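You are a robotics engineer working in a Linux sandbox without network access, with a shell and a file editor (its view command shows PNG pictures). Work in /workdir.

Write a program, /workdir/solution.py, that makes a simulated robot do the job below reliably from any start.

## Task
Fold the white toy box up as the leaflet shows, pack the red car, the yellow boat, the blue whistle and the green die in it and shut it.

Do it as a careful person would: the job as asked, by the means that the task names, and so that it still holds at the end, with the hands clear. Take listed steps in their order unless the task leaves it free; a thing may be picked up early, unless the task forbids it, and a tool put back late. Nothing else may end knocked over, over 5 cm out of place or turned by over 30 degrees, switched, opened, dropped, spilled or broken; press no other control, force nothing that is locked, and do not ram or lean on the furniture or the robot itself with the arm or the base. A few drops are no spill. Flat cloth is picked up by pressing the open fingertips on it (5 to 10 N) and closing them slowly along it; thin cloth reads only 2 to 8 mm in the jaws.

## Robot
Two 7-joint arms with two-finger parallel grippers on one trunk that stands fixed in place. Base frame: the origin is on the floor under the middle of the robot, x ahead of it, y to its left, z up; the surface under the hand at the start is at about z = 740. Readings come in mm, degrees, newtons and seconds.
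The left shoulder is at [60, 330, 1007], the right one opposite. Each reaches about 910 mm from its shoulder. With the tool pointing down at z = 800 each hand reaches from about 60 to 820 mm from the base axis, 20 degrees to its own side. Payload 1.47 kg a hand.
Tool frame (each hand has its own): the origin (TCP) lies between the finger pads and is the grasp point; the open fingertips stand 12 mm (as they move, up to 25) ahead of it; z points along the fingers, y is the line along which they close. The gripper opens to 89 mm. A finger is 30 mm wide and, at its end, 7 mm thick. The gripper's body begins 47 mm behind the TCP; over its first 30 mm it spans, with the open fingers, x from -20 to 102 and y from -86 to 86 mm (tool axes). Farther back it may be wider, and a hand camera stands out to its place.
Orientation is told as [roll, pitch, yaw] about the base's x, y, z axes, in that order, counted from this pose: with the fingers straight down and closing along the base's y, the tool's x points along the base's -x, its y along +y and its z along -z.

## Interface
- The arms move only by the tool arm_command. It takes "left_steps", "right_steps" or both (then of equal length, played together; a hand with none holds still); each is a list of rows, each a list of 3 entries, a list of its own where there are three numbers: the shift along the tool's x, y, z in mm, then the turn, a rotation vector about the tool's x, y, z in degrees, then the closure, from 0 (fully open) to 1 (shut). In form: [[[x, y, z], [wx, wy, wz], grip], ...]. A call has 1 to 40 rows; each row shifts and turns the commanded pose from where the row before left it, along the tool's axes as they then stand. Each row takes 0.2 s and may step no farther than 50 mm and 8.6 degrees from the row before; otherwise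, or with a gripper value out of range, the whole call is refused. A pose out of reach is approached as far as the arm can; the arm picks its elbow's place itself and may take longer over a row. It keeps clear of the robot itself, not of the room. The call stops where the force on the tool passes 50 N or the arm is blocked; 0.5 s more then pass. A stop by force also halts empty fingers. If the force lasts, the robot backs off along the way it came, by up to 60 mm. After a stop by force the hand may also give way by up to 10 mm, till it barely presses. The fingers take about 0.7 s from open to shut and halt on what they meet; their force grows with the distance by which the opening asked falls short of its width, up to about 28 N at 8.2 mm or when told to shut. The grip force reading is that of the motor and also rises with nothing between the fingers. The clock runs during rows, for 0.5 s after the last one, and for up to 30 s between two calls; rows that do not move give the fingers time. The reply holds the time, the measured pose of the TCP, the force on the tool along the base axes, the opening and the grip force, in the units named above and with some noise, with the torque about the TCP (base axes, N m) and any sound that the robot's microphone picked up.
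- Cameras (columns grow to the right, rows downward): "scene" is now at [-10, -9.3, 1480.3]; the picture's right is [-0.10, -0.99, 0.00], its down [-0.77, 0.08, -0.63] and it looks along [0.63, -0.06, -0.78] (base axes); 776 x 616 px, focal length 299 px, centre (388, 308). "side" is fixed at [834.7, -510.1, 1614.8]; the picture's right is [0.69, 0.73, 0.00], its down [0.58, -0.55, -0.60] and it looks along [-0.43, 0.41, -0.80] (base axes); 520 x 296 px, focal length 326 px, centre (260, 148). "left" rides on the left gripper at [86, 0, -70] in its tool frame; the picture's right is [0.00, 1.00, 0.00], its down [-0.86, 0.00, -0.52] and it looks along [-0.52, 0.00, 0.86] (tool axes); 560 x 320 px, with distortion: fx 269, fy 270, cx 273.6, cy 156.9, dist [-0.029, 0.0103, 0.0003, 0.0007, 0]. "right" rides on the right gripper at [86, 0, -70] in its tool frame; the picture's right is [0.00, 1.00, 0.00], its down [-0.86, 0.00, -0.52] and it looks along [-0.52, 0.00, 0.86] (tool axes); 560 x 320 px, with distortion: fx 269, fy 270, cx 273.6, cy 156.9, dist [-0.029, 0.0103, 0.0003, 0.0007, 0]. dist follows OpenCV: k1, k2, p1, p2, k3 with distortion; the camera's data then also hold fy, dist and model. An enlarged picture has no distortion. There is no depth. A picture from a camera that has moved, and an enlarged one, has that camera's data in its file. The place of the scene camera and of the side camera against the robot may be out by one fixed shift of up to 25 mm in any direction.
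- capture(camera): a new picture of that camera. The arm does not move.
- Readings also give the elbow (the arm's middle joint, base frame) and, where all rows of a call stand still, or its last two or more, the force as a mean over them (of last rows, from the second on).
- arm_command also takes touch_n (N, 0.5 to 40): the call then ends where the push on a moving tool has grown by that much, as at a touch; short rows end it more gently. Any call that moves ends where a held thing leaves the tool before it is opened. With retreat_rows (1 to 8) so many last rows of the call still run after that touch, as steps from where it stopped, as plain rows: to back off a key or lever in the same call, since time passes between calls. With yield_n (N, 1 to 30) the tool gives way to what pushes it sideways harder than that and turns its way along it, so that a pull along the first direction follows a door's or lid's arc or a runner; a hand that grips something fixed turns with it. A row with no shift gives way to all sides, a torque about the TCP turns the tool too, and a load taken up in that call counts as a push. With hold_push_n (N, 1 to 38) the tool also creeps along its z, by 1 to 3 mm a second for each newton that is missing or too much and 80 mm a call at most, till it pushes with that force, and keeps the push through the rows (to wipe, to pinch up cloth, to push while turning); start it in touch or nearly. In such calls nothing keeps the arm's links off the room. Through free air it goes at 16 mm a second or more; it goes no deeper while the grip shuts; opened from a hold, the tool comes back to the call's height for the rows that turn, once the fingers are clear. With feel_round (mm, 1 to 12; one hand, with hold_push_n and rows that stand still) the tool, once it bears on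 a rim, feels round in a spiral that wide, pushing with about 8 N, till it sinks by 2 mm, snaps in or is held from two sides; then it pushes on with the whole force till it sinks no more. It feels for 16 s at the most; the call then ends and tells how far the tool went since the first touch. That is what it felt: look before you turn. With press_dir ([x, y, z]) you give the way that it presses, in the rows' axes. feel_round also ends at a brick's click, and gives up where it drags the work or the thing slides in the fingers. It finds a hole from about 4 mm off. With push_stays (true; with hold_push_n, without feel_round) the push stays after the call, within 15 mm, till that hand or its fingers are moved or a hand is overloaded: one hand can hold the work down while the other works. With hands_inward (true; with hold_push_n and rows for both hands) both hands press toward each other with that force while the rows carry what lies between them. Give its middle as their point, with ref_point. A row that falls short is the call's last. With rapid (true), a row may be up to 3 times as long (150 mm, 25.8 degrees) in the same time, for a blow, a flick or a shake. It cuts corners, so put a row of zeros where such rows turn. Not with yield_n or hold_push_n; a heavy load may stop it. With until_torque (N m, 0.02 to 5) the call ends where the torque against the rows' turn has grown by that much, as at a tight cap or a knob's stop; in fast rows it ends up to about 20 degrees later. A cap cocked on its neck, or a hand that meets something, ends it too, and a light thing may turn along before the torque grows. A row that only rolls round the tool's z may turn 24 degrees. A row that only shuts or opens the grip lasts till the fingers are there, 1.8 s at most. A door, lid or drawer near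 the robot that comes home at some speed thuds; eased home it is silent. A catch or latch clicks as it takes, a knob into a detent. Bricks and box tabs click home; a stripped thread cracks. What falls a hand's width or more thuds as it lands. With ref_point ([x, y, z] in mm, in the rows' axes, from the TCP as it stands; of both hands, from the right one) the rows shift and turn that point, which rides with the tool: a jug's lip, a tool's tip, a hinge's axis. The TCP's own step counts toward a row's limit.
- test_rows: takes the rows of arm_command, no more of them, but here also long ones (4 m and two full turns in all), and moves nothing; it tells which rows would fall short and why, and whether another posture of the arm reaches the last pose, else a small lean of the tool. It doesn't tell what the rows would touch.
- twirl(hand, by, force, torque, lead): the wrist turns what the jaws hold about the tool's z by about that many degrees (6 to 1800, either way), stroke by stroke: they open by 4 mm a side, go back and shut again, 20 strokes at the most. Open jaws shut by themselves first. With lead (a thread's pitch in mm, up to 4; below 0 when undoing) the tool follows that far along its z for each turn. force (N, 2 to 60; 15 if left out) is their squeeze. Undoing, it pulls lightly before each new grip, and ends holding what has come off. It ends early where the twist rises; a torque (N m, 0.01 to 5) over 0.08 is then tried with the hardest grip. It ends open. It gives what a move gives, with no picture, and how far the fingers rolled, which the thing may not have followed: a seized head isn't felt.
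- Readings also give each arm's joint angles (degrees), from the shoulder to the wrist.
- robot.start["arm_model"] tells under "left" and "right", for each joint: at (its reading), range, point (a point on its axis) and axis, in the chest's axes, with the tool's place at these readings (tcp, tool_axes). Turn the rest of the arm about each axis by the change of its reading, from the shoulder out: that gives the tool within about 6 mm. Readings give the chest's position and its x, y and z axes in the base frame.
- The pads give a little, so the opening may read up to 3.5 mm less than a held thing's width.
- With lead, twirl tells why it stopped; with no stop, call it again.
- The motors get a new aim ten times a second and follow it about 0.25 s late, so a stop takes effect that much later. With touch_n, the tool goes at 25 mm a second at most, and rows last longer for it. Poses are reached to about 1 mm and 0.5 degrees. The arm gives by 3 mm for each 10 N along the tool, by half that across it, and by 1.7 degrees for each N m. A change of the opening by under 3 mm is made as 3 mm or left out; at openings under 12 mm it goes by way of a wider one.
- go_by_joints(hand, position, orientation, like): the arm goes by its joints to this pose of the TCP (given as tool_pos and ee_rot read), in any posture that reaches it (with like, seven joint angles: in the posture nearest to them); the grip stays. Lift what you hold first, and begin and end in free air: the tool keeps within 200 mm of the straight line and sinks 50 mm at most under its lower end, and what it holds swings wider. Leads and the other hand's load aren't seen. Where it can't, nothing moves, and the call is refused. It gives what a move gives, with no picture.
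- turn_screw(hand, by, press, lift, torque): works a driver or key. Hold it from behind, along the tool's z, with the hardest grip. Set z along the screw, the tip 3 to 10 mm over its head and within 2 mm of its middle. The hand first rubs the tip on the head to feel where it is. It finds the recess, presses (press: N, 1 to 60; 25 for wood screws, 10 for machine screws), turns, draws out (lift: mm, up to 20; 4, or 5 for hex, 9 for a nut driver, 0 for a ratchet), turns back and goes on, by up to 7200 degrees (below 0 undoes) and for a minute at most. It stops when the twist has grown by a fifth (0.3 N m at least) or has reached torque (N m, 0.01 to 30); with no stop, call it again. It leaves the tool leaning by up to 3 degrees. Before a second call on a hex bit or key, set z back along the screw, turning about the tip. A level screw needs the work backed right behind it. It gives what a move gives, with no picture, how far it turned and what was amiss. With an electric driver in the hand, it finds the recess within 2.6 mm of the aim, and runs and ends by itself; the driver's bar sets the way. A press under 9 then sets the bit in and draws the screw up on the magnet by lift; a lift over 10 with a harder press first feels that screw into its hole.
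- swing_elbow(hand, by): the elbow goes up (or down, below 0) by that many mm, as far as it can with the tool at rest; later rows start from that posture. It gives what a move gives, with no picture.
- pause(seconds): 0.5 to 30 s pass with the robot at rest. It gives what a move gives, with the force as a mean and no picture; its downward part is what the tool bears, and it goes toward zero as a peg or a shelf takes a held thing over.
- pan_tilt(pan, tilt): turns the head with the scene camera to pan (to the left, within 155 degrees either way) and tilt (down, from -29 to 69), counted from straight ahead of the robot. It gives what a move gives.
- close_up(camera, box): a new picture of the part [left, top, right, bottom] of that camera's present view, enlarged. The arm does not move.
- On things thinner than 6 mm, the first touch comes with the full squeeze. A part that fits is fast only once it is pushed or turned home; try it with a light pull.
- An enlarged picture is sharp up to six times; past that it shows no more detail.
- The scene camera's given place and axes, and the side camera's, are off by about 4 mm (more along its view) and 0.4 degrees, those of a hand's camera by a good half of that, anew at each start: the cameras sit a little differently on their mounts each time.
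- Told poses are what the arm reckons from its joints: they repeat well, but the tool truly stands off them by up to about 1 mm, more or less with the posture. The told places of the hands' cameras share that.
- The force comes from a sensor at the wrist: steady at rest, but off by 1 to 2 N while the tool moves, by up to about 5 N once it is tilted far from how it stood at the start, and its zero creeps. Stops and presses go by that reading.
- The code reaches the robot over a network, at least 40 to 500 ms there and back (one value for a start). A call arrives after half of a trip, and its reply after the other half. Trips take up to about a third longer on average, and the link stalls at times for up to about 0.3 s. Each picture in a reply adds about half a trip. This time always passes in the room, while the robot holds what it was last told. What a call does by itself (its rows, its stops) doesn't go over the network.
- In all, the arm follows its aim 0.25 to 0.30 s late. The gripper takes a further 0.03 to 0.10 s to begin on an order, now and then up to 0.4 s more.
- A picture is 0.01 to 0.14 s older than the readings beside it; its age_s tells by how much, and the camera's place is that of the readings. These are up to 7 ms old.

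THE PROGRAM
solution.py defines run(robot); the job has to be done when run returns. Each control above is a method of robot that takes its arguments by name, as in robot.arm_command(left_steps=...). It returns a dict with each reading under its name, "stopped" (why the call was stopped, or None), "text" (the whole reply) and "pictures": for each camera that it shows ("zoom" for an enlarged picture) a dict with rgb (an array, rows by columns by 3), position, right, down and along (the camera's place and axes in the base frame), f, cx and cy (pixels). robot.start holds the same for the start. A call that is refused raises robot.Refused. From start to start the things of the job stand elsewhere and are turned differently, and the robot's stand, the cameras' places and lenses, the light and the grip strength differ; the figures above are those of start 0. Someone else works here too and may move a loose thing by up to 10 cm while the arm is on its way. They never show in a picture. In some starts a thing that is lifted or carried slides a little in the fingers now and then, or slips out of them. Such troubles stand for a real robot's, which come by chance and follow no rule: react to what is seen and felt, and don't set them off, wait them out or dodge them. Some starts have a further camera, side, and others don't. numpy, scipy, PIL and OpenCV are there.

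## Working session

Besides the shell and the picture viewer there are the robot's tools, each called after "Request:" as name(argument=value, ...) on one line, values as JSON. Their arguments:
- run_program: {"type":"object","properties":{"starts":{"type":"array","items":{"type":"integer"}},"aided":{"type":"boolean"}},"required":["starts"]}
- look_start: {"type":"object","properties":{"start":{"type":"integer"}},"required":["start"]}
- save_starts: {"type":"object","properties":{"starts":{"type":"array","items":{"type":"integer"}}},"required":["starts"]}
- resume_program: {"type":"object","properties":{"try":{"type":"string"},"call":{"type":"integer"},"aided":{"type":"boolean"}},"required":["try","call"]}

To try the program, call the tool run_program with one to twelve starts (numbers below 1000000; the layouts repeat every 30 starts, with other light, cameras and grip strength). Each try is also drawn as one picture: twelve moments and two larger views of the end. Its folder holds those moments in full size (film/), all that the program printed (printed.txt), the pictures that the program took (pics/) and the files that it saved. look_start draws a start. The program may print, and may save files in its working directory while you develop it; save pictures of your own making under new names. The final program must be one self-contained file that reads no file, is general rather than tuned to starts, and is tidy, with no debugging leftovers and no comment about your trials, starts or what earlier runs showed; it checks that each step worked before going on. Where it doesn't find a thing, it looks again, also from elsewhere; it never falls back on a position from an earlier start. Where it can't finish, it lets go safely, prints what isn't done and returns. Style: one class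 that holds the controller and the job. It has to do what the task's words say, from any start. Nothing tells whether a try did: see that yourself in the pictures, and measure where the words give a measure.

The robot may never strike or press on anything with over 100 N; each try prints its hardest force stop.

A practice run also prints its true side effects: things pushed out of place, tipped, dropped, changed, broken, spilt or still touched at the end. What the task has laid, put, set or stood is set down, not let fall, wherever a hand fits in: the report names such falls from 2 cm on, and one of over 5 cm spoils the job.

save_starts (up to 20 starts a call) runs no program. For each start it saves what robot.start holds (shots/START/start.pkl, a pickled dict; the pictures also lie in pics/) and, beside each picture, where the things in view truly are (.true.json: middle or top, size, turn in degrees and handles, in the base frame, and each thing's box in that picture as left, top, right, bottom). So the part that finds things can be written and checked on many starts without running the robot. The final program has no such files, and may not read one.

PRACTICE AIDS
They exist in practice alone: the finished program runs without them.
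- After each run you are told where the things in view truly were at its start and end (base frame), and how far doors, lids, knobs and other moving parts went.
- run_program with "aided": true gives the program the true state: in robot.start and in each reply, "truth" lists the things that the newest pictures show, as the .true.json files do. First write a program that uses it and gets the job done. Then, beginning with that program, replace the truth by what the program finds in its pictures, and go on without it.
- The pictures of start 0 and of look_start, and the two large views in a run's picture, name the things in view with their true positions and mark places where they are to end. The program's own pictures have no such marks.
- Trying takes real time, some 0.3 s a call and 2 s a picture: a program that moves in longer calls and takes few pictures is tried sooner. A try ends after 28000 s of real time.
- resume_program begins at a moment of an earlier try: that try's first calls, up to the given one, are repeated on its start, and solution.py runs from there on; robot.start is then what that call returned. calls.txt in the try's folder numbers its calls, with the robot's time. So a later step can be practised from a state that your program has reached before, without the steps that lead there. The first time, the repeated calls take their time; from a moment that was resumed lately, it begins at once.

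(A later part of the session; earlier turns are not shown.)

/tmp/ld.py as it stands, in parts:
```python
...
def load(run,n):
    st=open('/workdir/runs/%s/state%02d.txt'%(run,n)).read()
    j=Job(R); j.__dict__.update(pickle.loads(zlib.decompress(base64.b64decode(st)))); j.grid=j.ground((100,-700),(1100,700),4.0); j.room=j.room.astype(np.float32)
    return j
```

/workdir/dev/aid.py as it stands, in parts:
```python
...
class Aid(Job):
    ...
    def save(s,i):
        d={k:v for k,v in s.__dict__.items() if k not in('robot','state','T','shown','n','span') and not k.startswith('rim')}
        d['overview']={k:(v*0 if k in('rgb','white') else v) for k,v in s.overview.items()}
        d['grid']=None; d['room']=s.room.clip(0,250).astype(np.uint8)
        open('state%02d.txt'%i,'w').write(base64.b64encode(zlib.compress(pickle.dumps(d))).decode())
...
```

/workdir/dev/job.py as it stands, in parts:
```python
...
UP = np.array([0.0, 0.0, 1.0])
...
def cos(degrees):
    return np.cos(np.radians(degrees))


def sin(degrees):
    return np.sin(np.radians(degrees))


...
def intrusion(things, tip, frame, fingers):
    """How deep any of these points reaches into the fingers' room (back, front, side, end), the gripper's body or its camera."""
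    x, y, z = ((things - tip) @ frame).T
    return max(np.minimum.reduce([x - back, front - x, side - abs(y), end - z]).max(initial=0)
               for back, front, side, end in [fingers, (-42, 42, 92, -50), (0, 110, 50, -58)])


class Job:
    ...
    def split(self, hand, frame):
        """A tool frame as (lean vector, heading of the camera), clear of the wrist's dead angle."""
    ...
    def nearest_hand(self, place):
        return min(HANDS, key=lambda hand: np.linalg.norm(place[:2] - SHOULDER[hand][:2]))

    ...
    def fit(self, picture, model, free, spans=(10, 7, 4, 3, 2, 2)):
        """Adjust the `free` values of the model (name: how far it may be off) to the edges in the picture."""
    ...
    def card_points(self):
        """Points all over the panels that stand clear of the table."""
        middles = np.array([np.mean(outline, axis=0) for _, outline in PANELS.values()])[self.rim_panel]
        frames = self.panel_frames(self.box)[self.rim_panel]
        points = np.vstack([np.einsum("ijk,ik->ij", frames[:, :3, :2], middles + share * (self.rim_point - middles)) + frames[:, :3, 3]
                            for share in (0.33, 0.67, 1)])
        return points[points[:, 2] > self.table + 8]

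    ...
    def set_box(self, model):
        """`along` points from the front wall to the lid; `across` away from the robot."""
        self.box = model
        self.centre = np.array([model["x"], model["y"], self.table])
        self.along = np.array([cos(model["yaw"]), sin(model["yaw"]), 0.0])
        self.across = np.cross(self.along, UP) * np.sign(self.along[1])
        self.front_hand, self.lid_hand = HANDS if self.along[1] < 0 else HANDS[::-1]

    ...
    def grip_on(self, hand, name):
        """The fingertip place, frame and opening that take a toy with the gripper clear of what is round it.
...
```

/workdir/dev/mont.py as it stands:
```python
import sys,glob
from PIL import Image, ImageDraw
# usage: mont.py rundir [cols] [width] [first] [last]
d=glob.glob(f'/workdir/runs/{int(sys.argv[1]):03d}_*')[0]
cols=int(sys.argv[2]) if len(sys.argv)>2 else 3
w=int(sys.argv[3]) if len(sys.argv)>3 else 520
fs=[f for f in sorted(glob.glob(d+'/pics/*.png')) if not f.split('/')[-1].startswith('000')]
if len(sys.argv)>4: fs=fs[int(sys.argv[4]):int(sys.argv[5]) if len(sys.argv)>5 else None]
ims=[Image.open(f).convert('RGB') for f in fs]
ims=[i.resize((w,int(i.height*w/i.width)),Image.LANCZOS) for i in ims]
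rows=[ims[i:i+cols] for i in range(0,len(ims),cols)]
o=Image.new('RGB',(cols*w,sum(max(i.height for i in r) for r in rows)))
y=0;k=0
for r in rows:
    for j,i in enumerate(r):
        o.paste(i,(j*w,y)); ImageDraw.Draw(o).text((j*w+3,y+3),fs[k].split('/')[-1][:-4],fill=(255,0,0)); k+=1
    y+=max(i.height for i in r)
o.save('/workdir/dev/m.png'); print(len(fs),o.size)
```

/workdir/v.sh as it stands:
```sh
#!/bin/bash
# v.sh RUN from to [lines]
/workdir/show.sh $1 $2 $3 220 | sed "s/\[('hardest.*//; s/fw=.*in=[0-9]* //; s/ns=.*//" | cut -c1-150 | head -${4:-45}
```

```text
truly, parts that move: white toy box right lid wing turns from 90 (shut) to 0 (open) degrees: 0 at the start, -0.2 to 156 on the way, 92.2 at the end; white toy box right back ear turns from 90 (shut) to 0 (open) degrees: -0 at the start, -22.9 to 153.8 on the way, 89.5 at the end; white toy box right front ear turns from 90 (shut) to 0 (open) degrees: -0 at the start, -22.9 to 152 on the way, 89.6 at the end; white toy box lid turns from 90 (shut) to 0 (open) degrees: 0 at the start, -0.8 to 92.1 on the way, 91.8 at the end; white toy box lid flap turns from 90 (shut) to 0 (open) degrees: 0 at the start, 0 to 141.5 on the way, 88 at the end; white toy box right side turns from 90 (shut) to 0 (open) degrees: -0 at the start, -0 to 147.2 on the way, 89.9 at the end; white toy box back wall turns from 90 (shut) to 0 (open) degrees: 0 at the start, -1 to 90.6 on the way, 87.7 at the end; white toy box front wall turns from 90 (shut) to 0 (open) degrees: -0 at the start, -0.1 to 90.8 on the way, 89.5 at the end
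579 1317s pause L[0 0 0] R[0 0 1]    
ANGLES Rs=89.9 Ls=89.4 fw=89.5 top=89.2 in=90.0 bw=87.7 lid=91.8 flap=88.0 Lw=91.9 Rw=92.2 Lfe=89.6 Rfe=89.6 Lbe=89.5 Rbe=89.5

start 96: the program ran to its end; ended at 2304 s after 1495 calls; force stops 0; side effects: toy car was dropped, not set down; red car was let fall 5 cm into its place; picture: runs/082_start96/film.png
truly, at the start (base frame, mm): white toy box middle [565.0, 76.0, 741.0], turned -164.0 degrees; red car middle [403.0, 69.0, 749.0], turned 112.0 degrees; white toy box inside top [565.0, 75.0, 742.0], turned -164.0 degrees; yellow boat middle [738.0, -352.0, 750.0], turned 125.0 degrees; blue whistle middle [681.0, -280.0, 748.0], turned 130.0 degrees; green die middle [541.0, 306.0, 750.0], turned 176.0 degrees; white toy box right front ear middle [430.0, 141.0, 741.0], turned to -0.0 degrees (shut 90.0, open 0.0); white toy box wall top middle [530.0, 198.0, 741.0], turned to -0.0 degrees (shut 90.0, open 0.0); white toy box front wall middle [538.0, 170.0, 741.0], turned to -0.0 degrees (shut 90.0, open 0.0); white toy box inner wall middle [523.0, 225.0, 741.0], turned to -0.0 degrees (shut 90.0, open 0.0); white toy box right side middle [457.0, 45.0, 741.0], turned to -0.0 degrees (shut 90.0, open 0.0); white toy box right lid wing middle [519.0, -141.0, 741.0], turned to 0.0 degrees (shut 90.0, open 0.0); white toy box right back ear middle [483.0, -48.0, 741.0], turned to 0.0 degrees (shut 90.0, open 0.0); white toy box left front ear middle [645.0, 201.0, 741.0], turned to -0.0 degrees (shut 90.0, open 0.0); white toy box back wall middle [591.0, -19.0, 741.0], turned to -0.0 degrees (shut 90.0, open 0.0); white toy box left side middle [672.0, 106.0, 741.0], turned to -0.0 degrees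 (shut 90.0, open 0.0)
truly, at the end (base frame, mm): white toy box middle [517.0, 61.0, 741.0], turned 179.0 degrees; red car middle [564.0, 84.0, 751.0], turned -108.0 degrees; white toy box inside top [517.0, 59.0, 742.0], turned 179.0 degrees; yellow boat middle [588.0, 58.0, 752.0], turned 95.0 degrees; blue whistle middle [528.0, 36.0, 750.0], turned -99.0 degrees; green die middle [480.0, 105.0, 752.0], turned -93.0 degrees; white toy box lid flap middle [514.0, -175.0, 847.0], turned to 80.0 degrees (shut 90.0, open 0.0); white toy box right lid wing middle [432.0, -113.0, 815.0], turned to 90.0 degrees (shut 90.0, open 0.0); white toy box wall top middle [517.0, 131.0, 793.0], turned to 88.5 degrees (shut 90.0, open 0.0); white toy box lid middle [515.0, -119.0, 796.0], turned to -2.1 degrees (shut 90.0, open 0.0); white toy box right front ear middle [461.0, 131.0, 766.0], turned to 89.6 degrees (shut 90.0, open 0.0); white toy box front wall middle [517.0, 133.0, 767.0], turned to 89.5 degrees (shut 90.0, open 0.0); white toy box inner wall middle [517.0, 128.0, 768.0], turned to 90.7 degrees (shut 90.0, open 0.0); white toy box left lid wing middle [599.0, -114.0, 815.0], turned to 87.0 degrees (shut 90.0, open 0.0); white toy box left front ear middle [574.0, 130.0, 766.0], turned to 89.6 degrees (shut 90.0, open 0.0); white toy box right side middle [431.0, 61.0, 767.0], turned to 91.4 degrees (shut 90.0, open 0.0)
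truly, parts that move: white toy box right front ear turns from 90 (shut) to 0 (open) degrees: -0 at the start, -23.7 to 154.9 on the way, 89.6 at the end; white toy box wall top turns from 90 (shut) to 0 (open) degrees: -0 at the start, -0.1 to 89.9 on the way, 88.5 at the end; white toy box front wall turns from 90 (shut) to 0 (open) degrees: -0 at the start, -0.1 to 91 on the way, 89.5 at the end; white toy box inner wall turns from 90 (shut) to 0 (open) degrees: -0 at the start, -0 to 130.1 on the way, 90.7 at the end; white toy box right side turns from 90 (shut) to 0 (open) degrees: -0 at the start, -0 to 147.5 on the way, 91.4 at the end; white toy box right lid wing turns from 90 (shut) to 0 (open) degrees: 0 at the start, 0 to 153.4 on the way, 90 at the end; white toy box right back ear turns from 90 (shut) to 0 (open) degrees: 0 at the start, -23.7 to 155.4 on the way, 89.9 at the end; white toy box left front ear turns from 90 (shut) to 0 (open) degrees: -0 at the start, -20.4 to 150.8 on the way, 89.6 at the end
1494 2304s pause L[0 1 0] R[0 0 0]    
ANGLES Rs=91.4 Ls=91.4 fw=89.5 top=88.5 in=90.7 bw=28.1 lid=-2.1 flap=80.0 Lw=87.0 Rw=90.0 Lfe=89.6 Rfe=89.6 Lbe=89.9 Rbe=89.9
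```

```bash
cd /workdir; cp dev/final_080.py solution.py; for d in runs/082_*; do echo "== $(basename $d)"; awk '/^STEP/{st=$2} /^[0-9]+ /{n=$1} /Trying|Could not|While let|Not done|Error|LETGO|The box is/{print "s" st " c" n ": " $0}' $d/log.txt | grep -v "on purpose" | cut -c1-110 | awk '{k=$0; sub(/^s[0-9]+ c[0-9]+: /,"",k); if(k==p){c++} else {if(c>0)print "      (x" c+1 ")"; c=0; print}; p=k}' | head -22; done
```

```text
== 082_start103
s11 c408: LETGO at [  31.5 -181.8] z 35
s12 c446: LETGO at [ 79.7 109.5] z 149
s12 c473: Trying again: a finger met something beside the yellow boat
s12 c492: Trying again: the hand camera does not show the red car
s12 c536: Trying again: a finger met something beside the yellow boat
s12 c558: Trying again: the yellow boat is not to be seen
s12 c567: Trying again: the hand camera does not show the red car
s13 c660: LETGO at [ 13.7 120.3] z 82
s13 c675: Trying again: a finger met something beside the blue whistle
s13 c691: Trying again: the hand camera does not show the red car
      (x2)
s13 c754: Trying again: a finger met something beside the blue whistle
s14 c854: Trying again: the hand camera does not show the green die
s14 c878: LETGO at [  22.  -108.7] z 74
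s14 c927: Trying again: a finger met something beside the green die
s14 c947: Trying again: the hand camera does not show the green die
s14 c970: Trying again: a finger met something beside the green die
s14 c974: Could not pack the green die: the green die is not in the box
s14 c991: Trying again: the hand camera does not show the red car
s14 c1039: Trying again: the left hand did not get there: 19 mm short
      (x2)
s14 c1130: Trying again: the hand camera does not show the green die
== 082_start105
s11 c391: LETGO at [  38.3 -127.2] z 67
s12 c429: LETGO at [138.1 192.9] z 149
s13 c477: LETGO at [ 26.9 344.3] z 41
s14 c515: LETGO at [ -17.8 -155.2] z 44
s16 c574: The box is folded, packed and shut.
== 082_start107
s11 c415: LETGO at [161.8  89.3] z 68
s12 c453: LETGO at [  26.3 -185.1] z 41
s13 c491: LETGO at [  13.  -117.3] z 73
s14 c529: LETGO at [161.1 204.4] z 91
s14 c545: Trying again: a finger met something beside the green die
s14 c557: Trying again: the hand camera does not show the green die
s14 c577: Trying again: a finger met something beside the green die
      (x2)
s14 c604: Trying again: the hand camera does not show the green die
s14 c609: Could not pack the green die: the green die is not in the box
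s14 c627: Trying again: a finger met something beside the green die
      (x2)
s14 c654: Trying again: the hand camera does not show the green die
s14 c695: Trying again: the right hand did not get there: 22 mm short
s14 c707: Trying again: the hand camera does not show the green die
s14 c711: Could not pack the green die: the green die is not in the box
s14 c726: Trying again: the hand camera does not show the green die
s14 c740: Trying again: the right hand did not get there: 22 mm short
s14 c755: Trying again: a finger met something beside the green die
s14 c779: Trying again: the right hand did not get there: 22 mm short
s14 c789: Trying again: the hand camera does not show the green die
s14 c802: Trying again: a finger met something beside the green die
== 082_start50
s11 c420: LETGO at [   0.9 -174.8] z 48
s12 c459: LETGO at [95.3 80.8] z 125
s13 c511: LETGO at [   8.4 -111.3] z 73
s13 c544: Trying again: the hand camera does not show the red car
s13 c558: Trying again: a finger met something beside the red car
s13 c568: Trying again: the hand camera does not show the red car
s13 c582: Trying again: a finger met something beside the red car
s13 c592: Trying again: the hand camera does not show the red car
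s13 c606: Trying again: a finger met something beside the red car
s13 c610: Trying again: the red car is in the way
s13 c650: Trying again: the blue whistle is not to be seen
s13 c650: Trying again: the box cannot be made out
s13 c650: Could not pack the blue whistle: the box cannot be made out
      (x3)
s13 c650: Not done: pack the blue whistle; pack the green die; see that all toys are still in the box; shut th
== 082_start52
s1 c72: Trying again: the fingers missed the blue whistle
s11 c435: LETGO at [ 49.6 -70.6] z 86
s12 c455: LETGO at [109.7  22.3] z 73
s12 c483: Trying again: a finger met something beside the yellow boat
s13 c571: LETGO at [102.2   5.3] z 73
s14 c610: LETGO at [ -23.3 -118.1] z 74
s14 c627: Trying again: the hand camera does not show the green die
s16 c694: The box is folded, packed and shut.
== 082_start56
s11 c401: LETGO at [ 119.3 -167.5] z 35
s12 c439: LETGO at [ 10.9 338.3] z 85
s12 c456: Trying again: the fingers missed the yellow boat
s13 c493: LETGO at [ 29.4 101.5] z 93
s13 c517: Trying again: a finger met something beside the blue whistle
      (x2)
s14 c571: LETGO at [-19.1 -79.1] z 83
s16 c628: Trying again: the right hand did not get there: 10 mm short
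s16 c675: Could not shut the lid: the lid is not shut
s16 c709: Trying again: the left hand did not get there: stopped in row 8 (left hand): the arm was blocked; th
s16 c711: While letting go: the left hand did not get there: stopped in row 3 (left hand): the arm was blocked
s16 c733: Trying again: the right hand did not get there: 10 mm short
s16 c746: Trying again: the left hand did not get there: stopped in row 6 (left hand): the arm was blocked; th
s16 c752: Could not shut the lid: the lid is not shut
s16 c766: Trying again: the left hand did not get there: stopped in row 6 (left hand): the arm was blocked; th
s16 c781: Trying again: the left hand did not get there: stopped in row 7 (left hand): the arm was blocked (ha
s16 c796: Trying again: the left hand did not get there: stopped in row 7 (left hand): the arm was blocked; th
      (x2)
s16 c817: Could not shut the lid: the lid is not shut
s16 c817: Not done: shut the lid
== 082_start57
s1 c53: Trying again: the fingers missed the red car
s8 c445: Trying again: the right hand did not get there: stopped in row 2 (right hand): the force on the tool 
s11 c537: LETGO at [ 29.1 -82.3] z 67
s12 c576: LETGO at [  6.6 283.9] z 153
s13 c614: LETGO at [129.6 323.9] z 41
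s14 c656: LETGO at [  37.9 -156.5] z 42
s16 c715: The box is folded, packed and shut.
== 082_start58
s11 c403: LETGO at [159.5 136.1] z 81
s12 c442: LETGO at [-34.6 -97.4] z 82
s13 c480: LETGO at [ 18.1 -91.2] z 73
s14 c522: LETGO at [141.2  17.8] z 74
s16 c581: The box is folded, packed and shut.
== 082_start59
s11 c424: LETGO at [ -5.1 210.5] z 172
s11 c429: Could not pack the red car: the box cannot be made out
      (x3)
s11 c429: Not done: pack the red car; pack the yellow boat; pack the blue whistle; pack the green die; see tha
== 082_start94
s11 c415: LETGO at [  9.  156.4] z 163
s11 c420: Could not pack the red car: the box cannot be made out
      (x3)
s11 c420: Not done: pack the red car; pack the yellow boat; pack the blue whistle; pack the green die; see tha
== 082_start96
s11 c421: LETGO at [  4.1 -77. ] z 67
s11 c437: Trying again: a finger met something beside the red car
s12 c476: LETGO at [131.4 -15.6] z 73
s13 c518: LETGO at [167.8  93.7] z 61
s13 c571: Trying again: the left hand did not get there: 9 mm short
s13 c586: Trying again: a finger met something beside the yellow boat
      (x3)
s13 c634: Trying again: the hand camera does not show the yellow boat
s13 c648: Trying again: a finger met something beside the yellow boat
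s13 c662: Trying again: the hand camera does not show the yellow boat
s13 c667: Trying again: the yellow boat is in the way
s13 c678: Trying again: the left hand did not get there: 9 mm short
s13 c698: Trying again: the right hand did not get there: 12 mm short
s14 c764: LETGO at [ -27.3 -106.4] z 74
s15 c801: Trying again: a finger met something beside the red car
s15 c819: Trying again: the left hand did not get there: 9 mm short
      (x2)
s15 c855: Trying again: the right hand did not get there: 9 mm short
s15 c870: Trying again: a finger met something beside the yellow boat
      (x3)
s15 c906: Trying again: the hand camera does not show the yellow boat
s15 c920: Trying again: a finger met something beside the yellow boat
== 082_start99
s11 c384: LETGO at [ 47.4 107.1] z 143
s11 c405: Trying again: the hand camera does not show the red car
s11 c421: Trying again: a finger met something beside the red car
s11 c457: Trying again: the right hand did not get there: 9 mm short
s11 c467: Trying again: the hand camera does not show the red car
      (x2)
s11 c490: Trying again: a finger met something beside the red car
s11 c533: Trying again: the hand camera does not show the red car
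s11 c548: Trying again: a finger met something beside the red car
s11 c552: Could not pack the red car: the red car is not in the box
s12 c590: LETGO at [ 87.8 -95.5] z 73
s13 c628: LETGO at [ 25.7 -92.3] z 73
s14 c661: Trying again: the hand camera does not show the green die
s14 c675: Trying again: the left hand did not get there: stopped in row 3 (left hand): the arm was blocked (fo
s14 c690: LETGO at [ 92.5 195. ] z 84
s16 c812: Could not shut the lid: the lid is not shut
      (x2)
s16 c897: Not done: shut the lid
```

```bash
cd /workdir && ls runs/082_start103 | head -20; ls runs/082_start103/pics | sed -n '1,5p;100,104p'; cat show.sh; cat /tmp/ld.py /tmp/ed.py /tmp/mont.py; ./v.sh 082_start50 506 560 50
```

```text
calls.txt
film
film.png
fit004.jpg
fit014.jpg
fit018.jpg
fit022.jpg
fit027.jpg
fit031.jpg
fit033.jpg
fit084.jpg
fit089.jpg
fit1080.jpg
fit1082.jpg
fit1084.jpg
fit1092.jpg
fit1094.jpg
fit1096.jpg
fit1115.jpg
fit1117.jpg
000_left.json
000_left.png
000_right.json
000_right.png
000_scene.json
1009_scene.png
100_zoom.json
100_zoom.png
1010_zoom.json
1010_zoom.png
#!/bin/bash
# show.sh RUNDIR from to: the log between two calls
awk -v a=$2 -v b=$3 '/^[0-9]+ /{n=$1} n>=a && n<=b' /workdir/runs/$1/log.txt | sed 's/ L\[[-01 ]*\]//; s/ R\[[-01 ]*\]//; s/\[(.*times; it has.*//; s/  */ /g; s/stopped in row/stop/' | cut -c1-${4:-140}
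import sys,pickle,zlib,base64,numpy as np,cv2,glob,time
np.set_printoptions(precision=1,suppress=True,linewidth=200)
exec(open('/workdir/dev/job.py').read())
class R: start=pickle.load(open('/workdir/shots/0/start.pkl','rb'))
def load(run,n):
    st=open('/workdir/runs/%s/state%02d.txt'%(run,n)).read()
    j=Job(R); j.__dict__.update(pickle.loads(zlib.decompress(base64.b64decode(st)))); j.grid=j.ground((100,-700),(1100,700),4.0); j.room=j.room.astype(np.float32)
    return j
s=open('/workdir/dev/job.py').read()
def rep(a,b,n=1):
    global s
    assert s.count(a)==n,(s.count(a),a)
    s=s.replace(a,b)
def cut(start,end,new):
    global s
    i=s.index(start); k=s.index(end,i); assert s.count(start)==1,start
    s=s[:i]+new+s[k:]
def save(): open('/workdir/dev/job.py','w').write(s)
import sys,glob
from PIL import Image, ImageDraw
runs=sorted(glob.glob('/workdir/runs/%s_start*'%sys.argv[1]),key=lambda r:int(r.split('start')[1]))
W,H=300,238
n=len(runs); cols=5 if n<=10 else 6
im=Image.new('RGB',(cols*W,4*H))
for i,r in enumerate(runs):
    z=sorted(glob.glob(r+'/pics/*_zoom.png'),key=lambda f:int(f.split('/')[-1].split('_')[0]))
    for k,f in enumerate((z[-2],z[-1])):
        p=Image.open(f).resize((W,H)); ImageDraw.Draw(p).text((4,4),r.split('start')[1],fill=(255,0,0))
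        im.paste(p,(i%cols*W,(i//cols*2+k)*H))
im.save('/tmp/o.png')
506 878s go_by_joints l[ -50.7 -390.3 198.6] w63.5 e329 
507 880s l[ -51.2 -388.9 92.5] w47.5 e343 
 TOY 508 left blue whistle misfit 0.09 [463.2 443. ] err[ 5.2 4. -0.5]
509 882s l[ -49.9 -390. 30.3] w47.5 e357 
510 884s l[ -50. -390.6 2.8] w47.5 e363 
511 886s l[ -50.2 -390.6 0.7] w23.9 e363 
LETGO at [ 8.4 -111.3] z 73
512 891s l[30.3 28.9 91.2] w36.0 e262 
Trying again: let go on purpose
513 892s l[29.5 29.1 91.3] w36.0 e262 
514 894s l[ 29.6 30. 152. ] w36.0 e267 
515 895s l[ 29.1 29.6 198.8] w36.0 e269 
516 898s go_by_joints l[-112.9 -262.2 279.6] w36.0 e336 
 SEE 517 scene 0.93 [513.3 52.2 270.1] err[-0.7 1.2 0.1] bw=22 flap=80 
 TOY 519 scene blue whistle misfit 0.11 [472.9 155.5] err[-2.1 3.5 6.2]
 SEE 520 scene 0.93 [513.3 52.2 270.1] err[-0.7 1.2 0.1] bw=22 flap=80 
 TOY 522 scene blue whistle misfit 0.11 [473. 155.4] err[-2. 3.4 6.2]
523 904s go_by_joints l[ -40. -104.1 199.3] w36.0 e315 
524 906s l[ -40.3 -102. 92.7] w48.1 e302 
 TOY 525 left blue whistle misfit 0.25 [473.3 151.7] err[-1.7 -0.3 0.4]
526 908s l[-40.6 -98.8 35.1] w50.8 e286 L[-2 1 6] box[531 51 760] 179/16 
527 910s l[-38.9 -96.8 8.2] w53.6 e279 L[-2 0 10] bw=25 Rs=90 box[531 45 766] 174/21 
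528 916s l[-38.5 -99.1 3.1] w30.4 e278 L[0 2 5] bw=30 top=90 box[531 34 779] 169/32 
529 919s l[31.5 28.8 21.8] w30.4 e236 bw=16 box[528 21 741] 169/0 
530 921s l[31.8 29.2 0.5] w30.4 e232 
531 922s l[31.7 29.4 2.5] w43.2 e232 L[-2 0 4] bw=17 box[529 21 741] 169/0 
532 924s l[31.4 28.9 86.1] w41.9 e248 box[530 21 741] 169/0 
533 925s l[ 31. 28.9 198.4] w41.9 e260 
534 928s go_by_joints l[-112.9 -261.9 280.2] w41.9 e335 lid=-3 
 SEE 535 scene 0.18 [524.3 36.8 268.2] err[-5.7 15.8 9.2] bw=22 flap=80 
 SEE 535 scene 0.93 [529.3 21.6 258.7] err[-0.7 0.6 -0.3] bw=15 flap=80 
 TOY 537 scene blue whistle misfit 0.16 [457.8 147.3] err[-2.2 1.3 -0. ]
 SEE 538 scene 0.93 [529.5 21.6 258.6] err[-0.5 0.6 -0.4] bw=15 flap=80 
 TOY 540 scene red car misfit 0.25 [555.5 66.9] err[-2.5 -0.1 -0. ]
 TOY 542 scene red car misfit 0.25 [555.5 66.9] err[-2.5 -0.1 -0. ]
543 938s go_by_joints l[ 16.7 -49.9 176. ] w41.9 e262 
544 940s l[ 15.9 -49.3 93.4] w76.0 e251 
 TOY 545 left red car misfit 1.50 [557.9 60. ] err[-0.1 -7. -0.3]
Trying again: the hand camera does not show the red car
546 941s l[ 15.9 -49.2 93.8] w76.0 e251 
547 943s l[ 16.5 -49.8 153.6] w76.0 e260 
548 944s l[ 15.7 -49.8 176.7] w76.0 e263 
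549 947s go_by_joints l[-185.4 -261.1 280. ] w76.0 e335 
 TOY 551 scene red car misfit 0.24 [555.5 66.9] err[-2.5 -0.1 -0.3]
 TOY 553 scene red car misfit 0.25 [555.5 66.9] err[-2.5 -0.1 -0.3]
554 950s go_by_joints l[ 16.5 -49.7 176.2] w76.0 e264 
555 952s l[ 16. -49.9 93.2] w76.0 e254 
 TOY 556 left red car misfit 0.17 [556.5 62.9] err[-1.5 -4.1 -0.3]
557 954s l[ 18.5 -45.7 31.2] w76.0 e242 
558 956s l[ 18.3 -45.8 16.7] w76.0 e240 stop 6 (left hand): the force on the tool changed by as much 
```

```bash
cd /workdir && cat > /tmp/m2.py <<'E'
import sys,glob
from PIL import Image, ImageDraw
items=[a.split(':') for a in sys.argv[2:]]
W,H=388,308; cols=4
im=Image.new('RGB',(cols*W,((len(items)-1)//cols+1)*H))
for i,(st,c) in enumerate(items):
    z=sorted(glob.glob('/workdir/runs/%s_start%s/pics/*_zoom.png'%(sys.argv[1],st)),key=lambda f:int(f.split('/')[-1].split('_')[0]))
    f=[f for f in z if int(f.split('/')[-1].split('_')[0])>int(c)][0]
    p=Image.open(f).resize((W,H)); ImageDraw.Draw(p).text((4,4),st+' '+f.split('/')[-1],fill=(255,0,0)); im.paste(p,(i%cols*W,i//cols*H))
im.save('/tmp/o.png')
E
python3 /tmp/m2.py 082 103:446 103:660 103:878 107:529 56:493 96:518 99:384 99:690 59:424 52:455 50:511 96:421
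```

```text
(no output)
```

View /tmp/o.png

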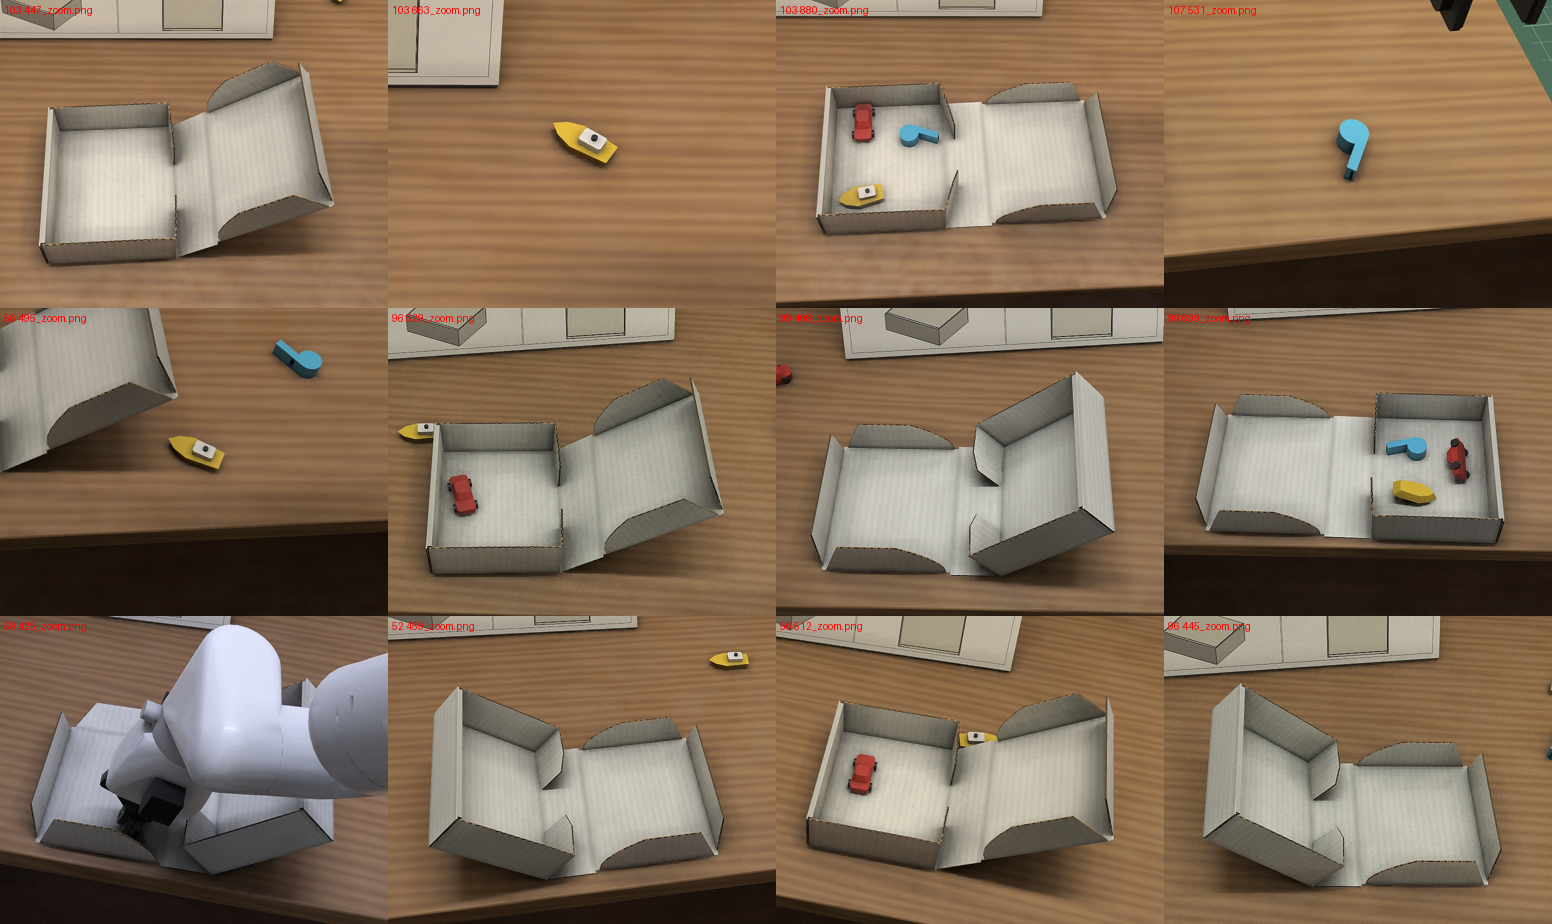

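```bash
cd /workdir && cat > /tmp/m2.py <<'E'
import sys,glob,re
from PIL import Image, ImageDraw
items=[a.split(':') for a in sys.argv[2:]]
W,H=388,308; cols=4
im=Image.new('RGB',(cols*W,((len(items)-1)//cols+1)*H))
num=lambda f:int(re.findall(r'fit(\d+)',f)[0])
for i,(st,c) in enumerate(items):
    z=sorted(glob.glob('/workdir/runs/%s_start%s/fit*.jpg'%(sys.argv[1],st)),key=num)
    f=([f for f in z if num(f)>int(c)] or z[-1:])[0]
    p=Image.open(f).resize((W,H)); ImageDraw.Draw(p).text((4,4),st+' '+f.split('/')[-1],fill=(255,0,0)); im.paste(p,(i%cols*W,i//cols*H))
im.save('/tmp/o.png')
E
python3 /tmp/m2.py 082 103:446 103:660 103:878 107:529 56:493 96:518 99:384 99:690 59:424 52:455 50:511 56:600
```

```text
(no output)
```

View /tmp/o.png

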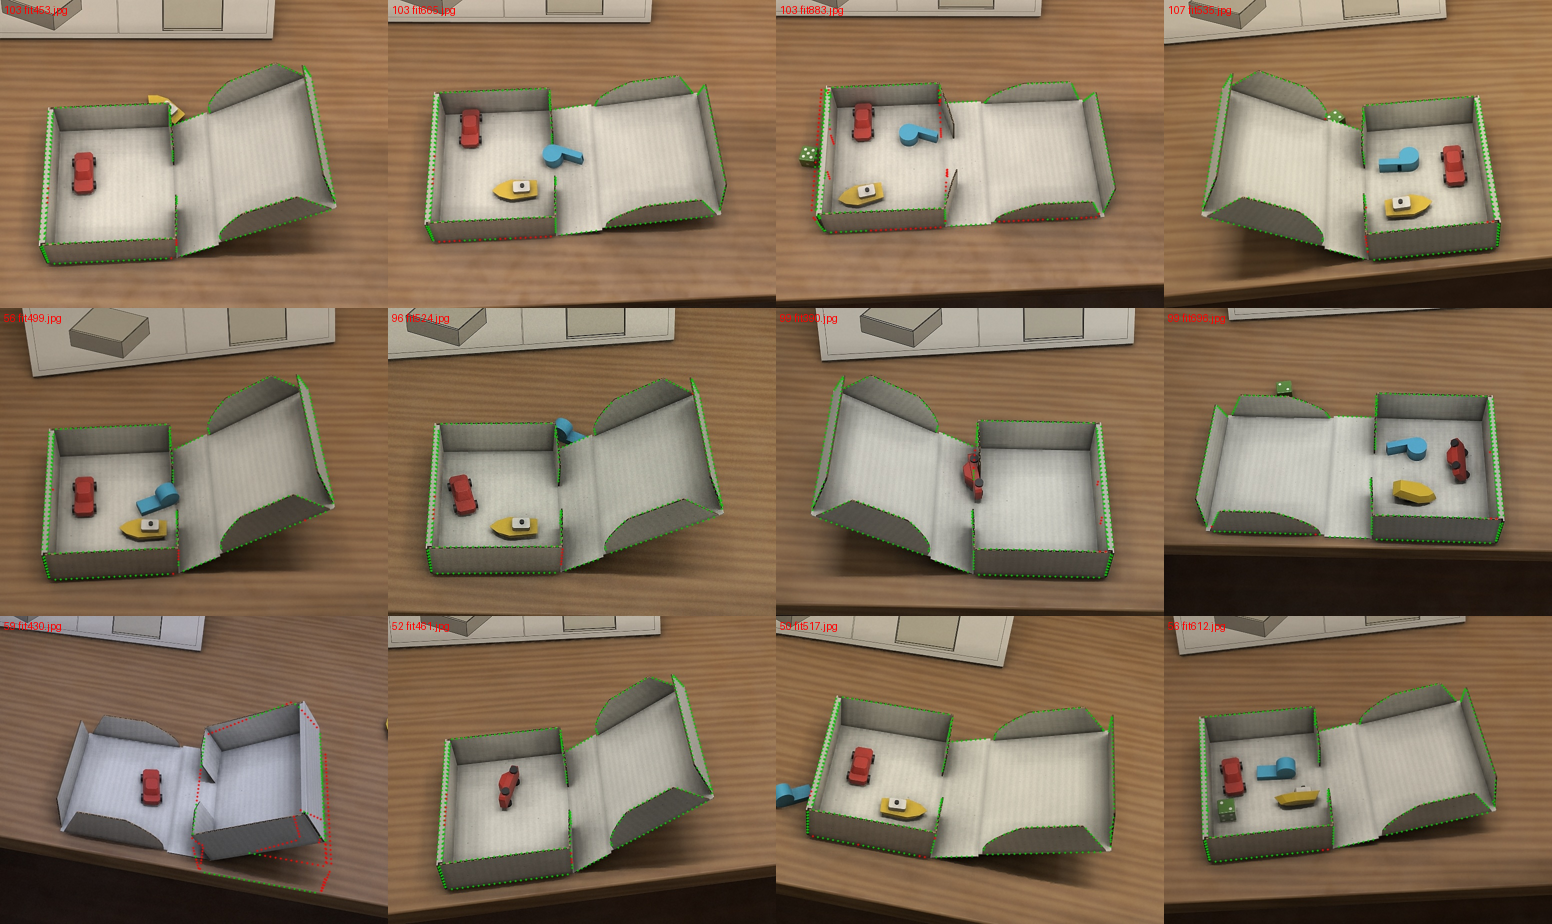

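```bash
cd /workdir && for f in $(grep -l "toy slipped out" runs/0[5-8]*/log.txt); do d=$(dirname $f); awk -v d=$(basename $d) '/^STEP/{st=$2} /  TOY/{if(want){print "     after:", $0; want=0}; last=$0} /SEE/{see=$0} /left the tool|left the/{ev=$0} /toy slipped out/{print d, "s" st; print "     before:", last; print "     ev:", substr(ev,1,110); print "     box:", substr(see,1,50); want=1}' $f; done | sed 's/misfit//; s/err\[.*//' | cut -c1-120 | head -70; grep -l "toy slipped out" runs/0[5-8]*/printed.txt | head -20; for d in runs/082*; do grep -m1 -A3 "STEP 11" $d/log.txt | grep -o "bw=[0-9]*" | head -1; done | tr '\n' ' '
```

```text
061_start3 s12
     before:   TOY 409 right yellow boat  0.15 [ 664.7 -279.3] 
     ev: 413 727s r[156.4  37.8  72.5] w0.0 e208 L[ 0 -1  0] R[0 0 0]   stopped in row 15 (right hand): the held thing 
     box:   SEE 404 scene 0.95 [517.6  51.7 270.2] 
     after:   TOY 420 scene yellow boat  0.70 [631.8 -37.9] 
061_start3 s12
     before:   TOY 472 right yellow boat  0.13 [626.6 -47.6] 
     ev: 476 807s r[-32.4 -23.1  25.5] w0.0 e207 L[-1 -1  0] R[ 0 -1  2]   stopped in row 29 (right hand): the held thi
     box:   SEE 467 scene 0.62 [512.1  55.1 270.6] 
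     after:   TOY 483 scene yellow boat  0.69 [483.9  59.2] 
063_start11 s11
     before:   TOY 414 left red car  0.17 [778.2 401.5] 
     ev: 418 843s l[  82.5 -276.9   75.8] w0.0 e291 L[0 0 0] R[ 0 -1 -1]   stopped in row 20 (left hand): the held thin
     box:   SEE 409 scene 0.92 [512.5  51.2 270.3] 
     after:   TOY 425 scene red car  0.55 [602.4 332.5] 
063_start3 s1
     before:   TOY 81 right yellow boat  0.17 [ 535.5 -316.3] 
     ev: 85 103s r[182.9 395.1  41.4] w0.0 e328 L[0 0 0] R[0 0 0]   stopped in row 6 (right hand): the held thing left 
     box:   SEE 32 scene 1.00 [620.8 111.6 232.9] 
     after:   TOY 92 scene yellow boat  0.20 [ 535.6 -297.6] 
063_start7 s13
     before:   TOY 420 right blue whistle  0.15 [ 437.1 -404.3] 
     ev: 424 738s r[-79.5 430.1  71.4] w0.0 e338 L[ 0 -1  0] R[ 0  1 -1]   stopped in row 3 (right hand): the held thin
     box:   SEE 415 scene 0.94 [510.6  51.5 270.7] 
     after:   TOY 431 scene blue whistle  0.11 [ 434.2 -405.7] 
063_start7 s13
     before:   TOY 441 right blue whistle  0.12 [ 429.5 -409.1] 
     ev: 445 768s r[-88.4 437.   65.2] w0.0 e333 L[ 0 -1  1] R[ 0  1 -1]   stopped in row 3 (right hand): the held thin
     box:   SEE 432 scene 0.94 [510.6  51.6 270.7] 
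     after:   TOY 452 scene blue whistle  0.18 [ 430.8 -409.5] 
073_start18 s13
     before:   TOY 418 right blue whistle  0.03 [ 617.9 -395. ] 
     ev: 422 797s r[138.7 356.3  82.4] w0.0 e309 L[0 0 0] R[1 0 0]   stopped in row 9 (right hand): the held thing left
     box:   SEE 413 scene 0.94 [511.3  50.3 270.5] 
     after:   TOY 429 scene blue whistle  0.26 [ 611.3 -320.2] 
073_start31 s13
     before:   TOY 428 right blue whistle  0.14 [ 649.  -404.7] 
     ev: 432 805s r[32.2 33.5 63.6] w0.0 e258 L[0 0 0] R[0 0 0]   stopped in row 21 (right hand): the held thing left t
     box:   SEE 423 scene 0.91 [519.2  -9.2 264.5] 
     after:   TOY 439 scene blue whistle  0.27 [578.9 -12.2] 
073_start35 s13
     before:   TOY 425 right blue whistle  0.05 [ 813.6 -246.6] 
     ev: 429 736s r[159.2 189.8  81.5] w0.0 e248 L[0 0 0] R[0 0 0]   stopped in row 10 (right hand): the held thing lef
     box:   SEE 420 scene 0.92 [560.6  49.7 270.3] 
     after:   TOY 436 scene blue whistle  0.18 [ 725.2 -221.5] 
073_start39 s13
     before:   TOY 418 right blue whistle  0.06 [ 467.1 -360.1] 
     ev: 422 859s r[  17.5 -106.5   73.6] w0.0 e291 L[0 0 0] R[ 0  0 -1]   stopped in row 12 (right hand): the held thi
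     box:   SEE 413 scene 0.96 [479.9 -49.   89.6] 
     after:   TOY 429 scene blue whistle  0.14 [ 466.5 -204.9] 
073_start42 s13
     before:   TOY 438 right blue whistle  0.11 [ 656.  -325.7] 
     ev: 442 747s r[186.4 123.3  67.5] w0.0 e210 L[0 0 0] R[ 0 -1 -1]   stopped in row 21 (right hand): the held thing 
     box:   SEE 433 scene 0.95 [515.9  49.4 270.8] 
     after:   TOY 449 scene blue whistle  0.19 [ 714.8 -128. ] 
078_start67 s11
     before:   TOY 401 left red car  0.17 [589.8 307.6] 
     ev: 405 830s l[  36.6 -101.6   61.7] w0.0 e265 L[ 1 -1  0] R[1 0 0]   stopped in row 15 (left hand): the held thin
     box:   SEE 396 scene 0.93 [518.8  52.4 270.6] 
     after:   TOY 412 scene red car  0.12 [556.3 184.9] 
078_start68 s13
     before:   TOY 474 right blue whistle  0.11 [ 648.1 -293.7] 
     ev: 478 786s r[30.2 30.4 25.6] w0.0 e211 L[0 0 0] R[0 0 0]   stopped in row 23 (right hand): the held thing left t
     box:   SEE 469 scene 0.94 [510.2  49.6 270.1] 
     after:   TOY 485 scene blue whistle  0.25 [545.4  -0.1] 
079_start72 s13
     before:   TOY 437 right blue whistle  0.09 [ 653.3 -330.8] 
     ev: 441 835s r[122.4  -3.   72.2] w0.0 e162 L[1 0 0] R[ 1 -1  1]   stopped in row 34 (right hand): the held thing 
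     box:   SEE 432 scene 0.93 [512.6  48.5 270.7] 
     after:   TOY 449 scene blue whistle  0.27 [667.8  66.1] 
runs/080_start26/printed.txt
runs/080_start29/printed.txt
bw=35 bw=36 bw=35 bw=35 bw=35 bw=36 bw=32 bw=35 bw=35 bw=34 bw=35 bw=35 
```

```bash
cd /workdir && cat > /tmp/g.py <<'E'
exec(open('/tmp/ld.py').read())
def show(run,n,name,xy,ang,hand=None,**box):
    j=load(run,n); j.set_box({**j.box,**box}); j.grips=[]
    j.toys[name]=(np.r_[xy,j.table],np.array([cos(ang),sin(ang),0]))
    hand=hand or j.nearest_hand(j.toys[name][0]); t=time.time()
    tip,f,w=j.grip_on(hand,name); B=np.array([j.across,j.along,UP])
    print(run,name,hand,'toy',B@(j.toys[name][0]-j.centre),'axis',B@j.toys[name][1],'tip',B@(tip-j.centre),'x',B@f[:,0],'y',B@f[:,1],'z',B@f[:,2],'w %.0f'%w,'depth %.1f'%intrusion(j.card_points(),tip,f,(-20,20,w/2+12,20)),'%.1fs'%(time.time()-t))
if __name__=='__main__':
    np.set_printoptions(precision=2)
    show('082_start50',13,'blue whistle',(473.3,151.7),100)
E
python3 /tmp/g.py; grep -n "whistle" runs/082_start50/log.txt | sed -n '8,14p' | cut -c1-120; sed -n '526,528p' runs/082_start50/calls.txt | cut -c1-300; python3 - <<'E'
import json,glob
fs=sorted(glob.glob('/workdir/runs/082_start50/pics/*_left.json'),key=lambda f:int(f.split('/')[-1].split('_')[0]))
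print([f.split('/')[-1] for f in fs][-12:])
E
```

```text
082_start50 blue whistle left toy [-39.76 -99.56   0.  ] axis [-0.17 -0.99  0.  ] tip [-39.76 -99.56   3.  ] x [0.17 0.99 0.  ] y [-0.99  0.17  0.  ] z [ 0.  0. -1.] w 48 depth 1.0 0.1s
490:  TOY 502 scene blue whistle misfit 0.22 [461.5 441.7] err[ 3.5  2.7 -0.5]
492:  TOY 505 scene blue whistle misfit 0.22 [461.5 441.6] err[ 3.5  2.6 -0.1]
495:  TOY 508 left blue whistle misfit 0.09 [463.2 443. ] err[ 5.2  4.  -0.5]
507:  TOY 519 scene blue whistle misfit 0.11 [472.9 155.5] err[-2.1  3.5  6.2]
509:  TOY 522 scene blue whistle misfit 0.11 [473.  155.4] err[-2.   3.4  6.2]
512:  TOY 525 left blue whistle misfit 0.25 [473.3 151.7] err[-1.7 -0.3  0.4]
524:  TOY 537 scene blue whistle misfit 0.16 [457.8 147.3] err[-2.2  1.3 -0. ]
526 908.3 s arm_command
527 910.2 s arm_command
528 915.8 s arm_command
['482_left.json', '555_left.json', '572_left.json', '592_left.json', '603_left.json', '616_left.json', '627_left.json', '640_left.json', '651_left.json', '667_left.json', '684_left.json', '688_left.json']
```

```bash
cd /workdir && python3 - <<'E'
import json,glob,numpy as np
np.set_printoptions(precision=2,suppress=True)
fs=sorted(glob.glob('/workdir/runs/082_start50/pics/*_left.json'),key=lambda f:int(f.split('/')[-1].split('_')[0]))
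for f in fs[-18:-9]:
    d=json.load(open(f)); r,dn,al=(np.array(d[k]) for k in('right','down','along'))
    z=-.52*dn+.86*al; x=-.86*dn-.52*al
    print(f.split('/')[-1],np.array(d['position']).round(),'x',x,'z',z)
E
```

```text
000_left.json [ 374.  461. 1148.] x [-1.  0.  0.] z [-0.  0. -1.]
021_left.json [ 517.   33. 1035.] x [ 0.01 -1.   -0.01] z [ 0.    0.01 -1.  ]
026_left.json [ 517.  205. 1035.] x [0. 1. 0.] z [-0.  0. -1.]
081_left.json [410. -38. 927.] x [-0. -1.  0.] z [-0. -0. -1.]
102_left.json [514. 360. 927.] x [ 1.01 -0.   -0.  ] z [-0.    0.   -1.01]
464_left.json [684. 406. 876.] x [ 0.71 -0.58 -0.41] z [-0.32  0.26 -0.92]
482_left.json [600. 183. 921.] x [ 0.95 -0.32  0.  ] z [ 0.  0. -1.]
555_left.json [480. 523. 927.] x [0.22 0.98 0.01] z [-0.    0.01 -1.  ]
572_left.json [525.  85. 927.] x [ 0.61 -0.8   0.  ] z [-0.   -0.   -1.01]
```

```bash
cd /workdir && for s in 103 107 56 96 99 52; do echo "== $s"; grep -B1 "finger met" runs/082_start$s/log.txt | grep -v "finger met\|^--" | head -5 | sed 's/stopped in.*//; s/ [LR]\[[-01 ]*\]//g; s/  */ /g' | cut -c1-100; done; grep -n "TOY" runs/082_start107/log.txt | awk '$3>529' | head -12 | cut -c1-100;  grep "TOY" runs/082_start103/log.txt | awk '($2>535 && $2<560)||$2=="none"' | head -8 | cut -c1-100
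```

```text
== 103
473 913s r[109.1 61.7 16.9] w49.9 e226 R[ 0 -1 2] bw=42 box[411 41 831] 158/81 
536 1011s r[119.7 55.6 18.4] w49.9 e224 R[1 0 3] lid=-0 bw=9 Lw=89 box[368 179 743] -167/1 
675 1234s r[ 8.9 81.1 18.3] w47.2 e252 lid=-1 bw=2 Rs=90 box[384 53 741] -180/0 
754 1348s l[ 28.1 -47.8 16.7] w48.8 e278 L[1 1 2] Lbe=79 box[426 190 741] 179/0 
927 1802s l[-16.1 -54.6 24.6] w46.4 e291 L[2 1 3] box[348 49 741] 177/0 
== 107
545 969s l[ 97.2 113. 18.2] w44.0 e207 bw=27 
577 1013s l[100.2 108.6 19.3] w44.0 e131 lid=-1 box[513 -51 741] -1/0 
592 1035s l[ 96.8 117.2 20.7] w44.0 e233 bw=26 box[512 -51 741] 0/0 
627 1082s l[100.8 111.9 19.6] w44.0 e147 box[513 -51 741] -1/0 
642 1102s l[ 98.9 117.6 20.7] w44.0 e234 bw=25 box[512 -50 741] 0/0 
== 56
517 898s r[ 6.1 55.7 17.8] w47.6 e165 box[500 51 741] 178/0 
534 925s r[10.7 55.1 19.8] w47.6 e218 box[499 51 741] 178/0 
== 96
437 768s l[ 15.3 -39.9 23.1] w79.2 e252 L[-1 1 4] box[486 40 741] -179/0 
586 992s r[66.4 42.2 12.9] w50.1 e213 
599 1009s r[66.5 53.4 13.3] w50.1 e185 box[475 28 741] -173/0 
620 1044s r[67.6 41.1 13. ] w50.1 e208 
648 1084s r[69. 49.8 14. ] w50.1 e182 box[476 30 741] -172/0 
== 99
421 825s l[38.1 65.2 34.5] w78.4 e222 L[-1 1 4] bw=28 box[467 -52 741] -1/0 
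490 933s r[24.4 70.9 37.2] w85.2 e265 L[-1 0 2] R[-1 0 3] bw=1 box[ 421 -156 743] -8/2 
548 1023s l[40.5 70.8 34.2] w78.4 e224 L[0 1 5] bw=1 box[453 -54 741] -1/0 
== 52
483 852s l[110.4 -20. 17.7] w80.6 e235 L[1 2 5] box[516 74 754] -176/9 
525:  TOY 537 scene green die misfit 0.42 [619.9  56.4] err[ 6.9 -1.6  6. ]
527:  TOY 540 scene green die misfit 0.42 [619.9  56.4] err[ 6.9 -1.6  6. ]
530:  TOY 543 left green die misfit 0.13 [610.8  61.7] err[-2.2  3.7 89.7]
539:  TOY 552 scene green die misfit 0.35 [618.2  58.5] err[ 5.2 -0.5  0.7]
541:  TOY 555 scene green die misfit 0.36 [618.4  58.6] err[ 5.4 -0.4 -0.1]
544:  TOY none green die
551:  TOY 565 scene green die misfit 0.36 [618.4  58.6] err[ 5.4 -0.4 -0.1]
553:  TOY 568 scene green die misfit 0.37 [618.3  58.5] err[ 5.3 -0.5 -0.1]
556:  TOY 571 left green die misfit 0.13 [611.7  62.6] err[ -1.3   3.6 -89.3]
560:  TOY 575 left green die misfit 0.05 [615.3  58. ] err[ 2.3 -1.  89.9]
569:  TOY 584 scene green die misfit 0.34 [618.7  58.2] err[ 5.7 -0.8 -0.1]
571:  TOY 587 scene green die misfit 0.36 [618.8  58.2] err[ 5.8 -0.8  0.7]
  TOY 542 scene yellow boat misfit 0.95 [ 275.3 -596.8] err[-218.7 -580.8   64.6]
  TOY 545 right yellow boat misfit 1.28 [505.9  -6.3] err[11.9  9.7 38. ]
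  TOY 549 left yellow boat misfit 0.98 2.18 [502.5  -6. ] err[ 8.5 10.  38. ]
  TOY 553 right yellow boat misfit 1.12 1.67 [ 275.7 -591.1] err[-218.3 -575.1   -9.7]
  TOY 557 left yellow boat misfit 2.16 [502.9   4.3] err[  8.9  20.3 -52. ]
  TOY none green die
```

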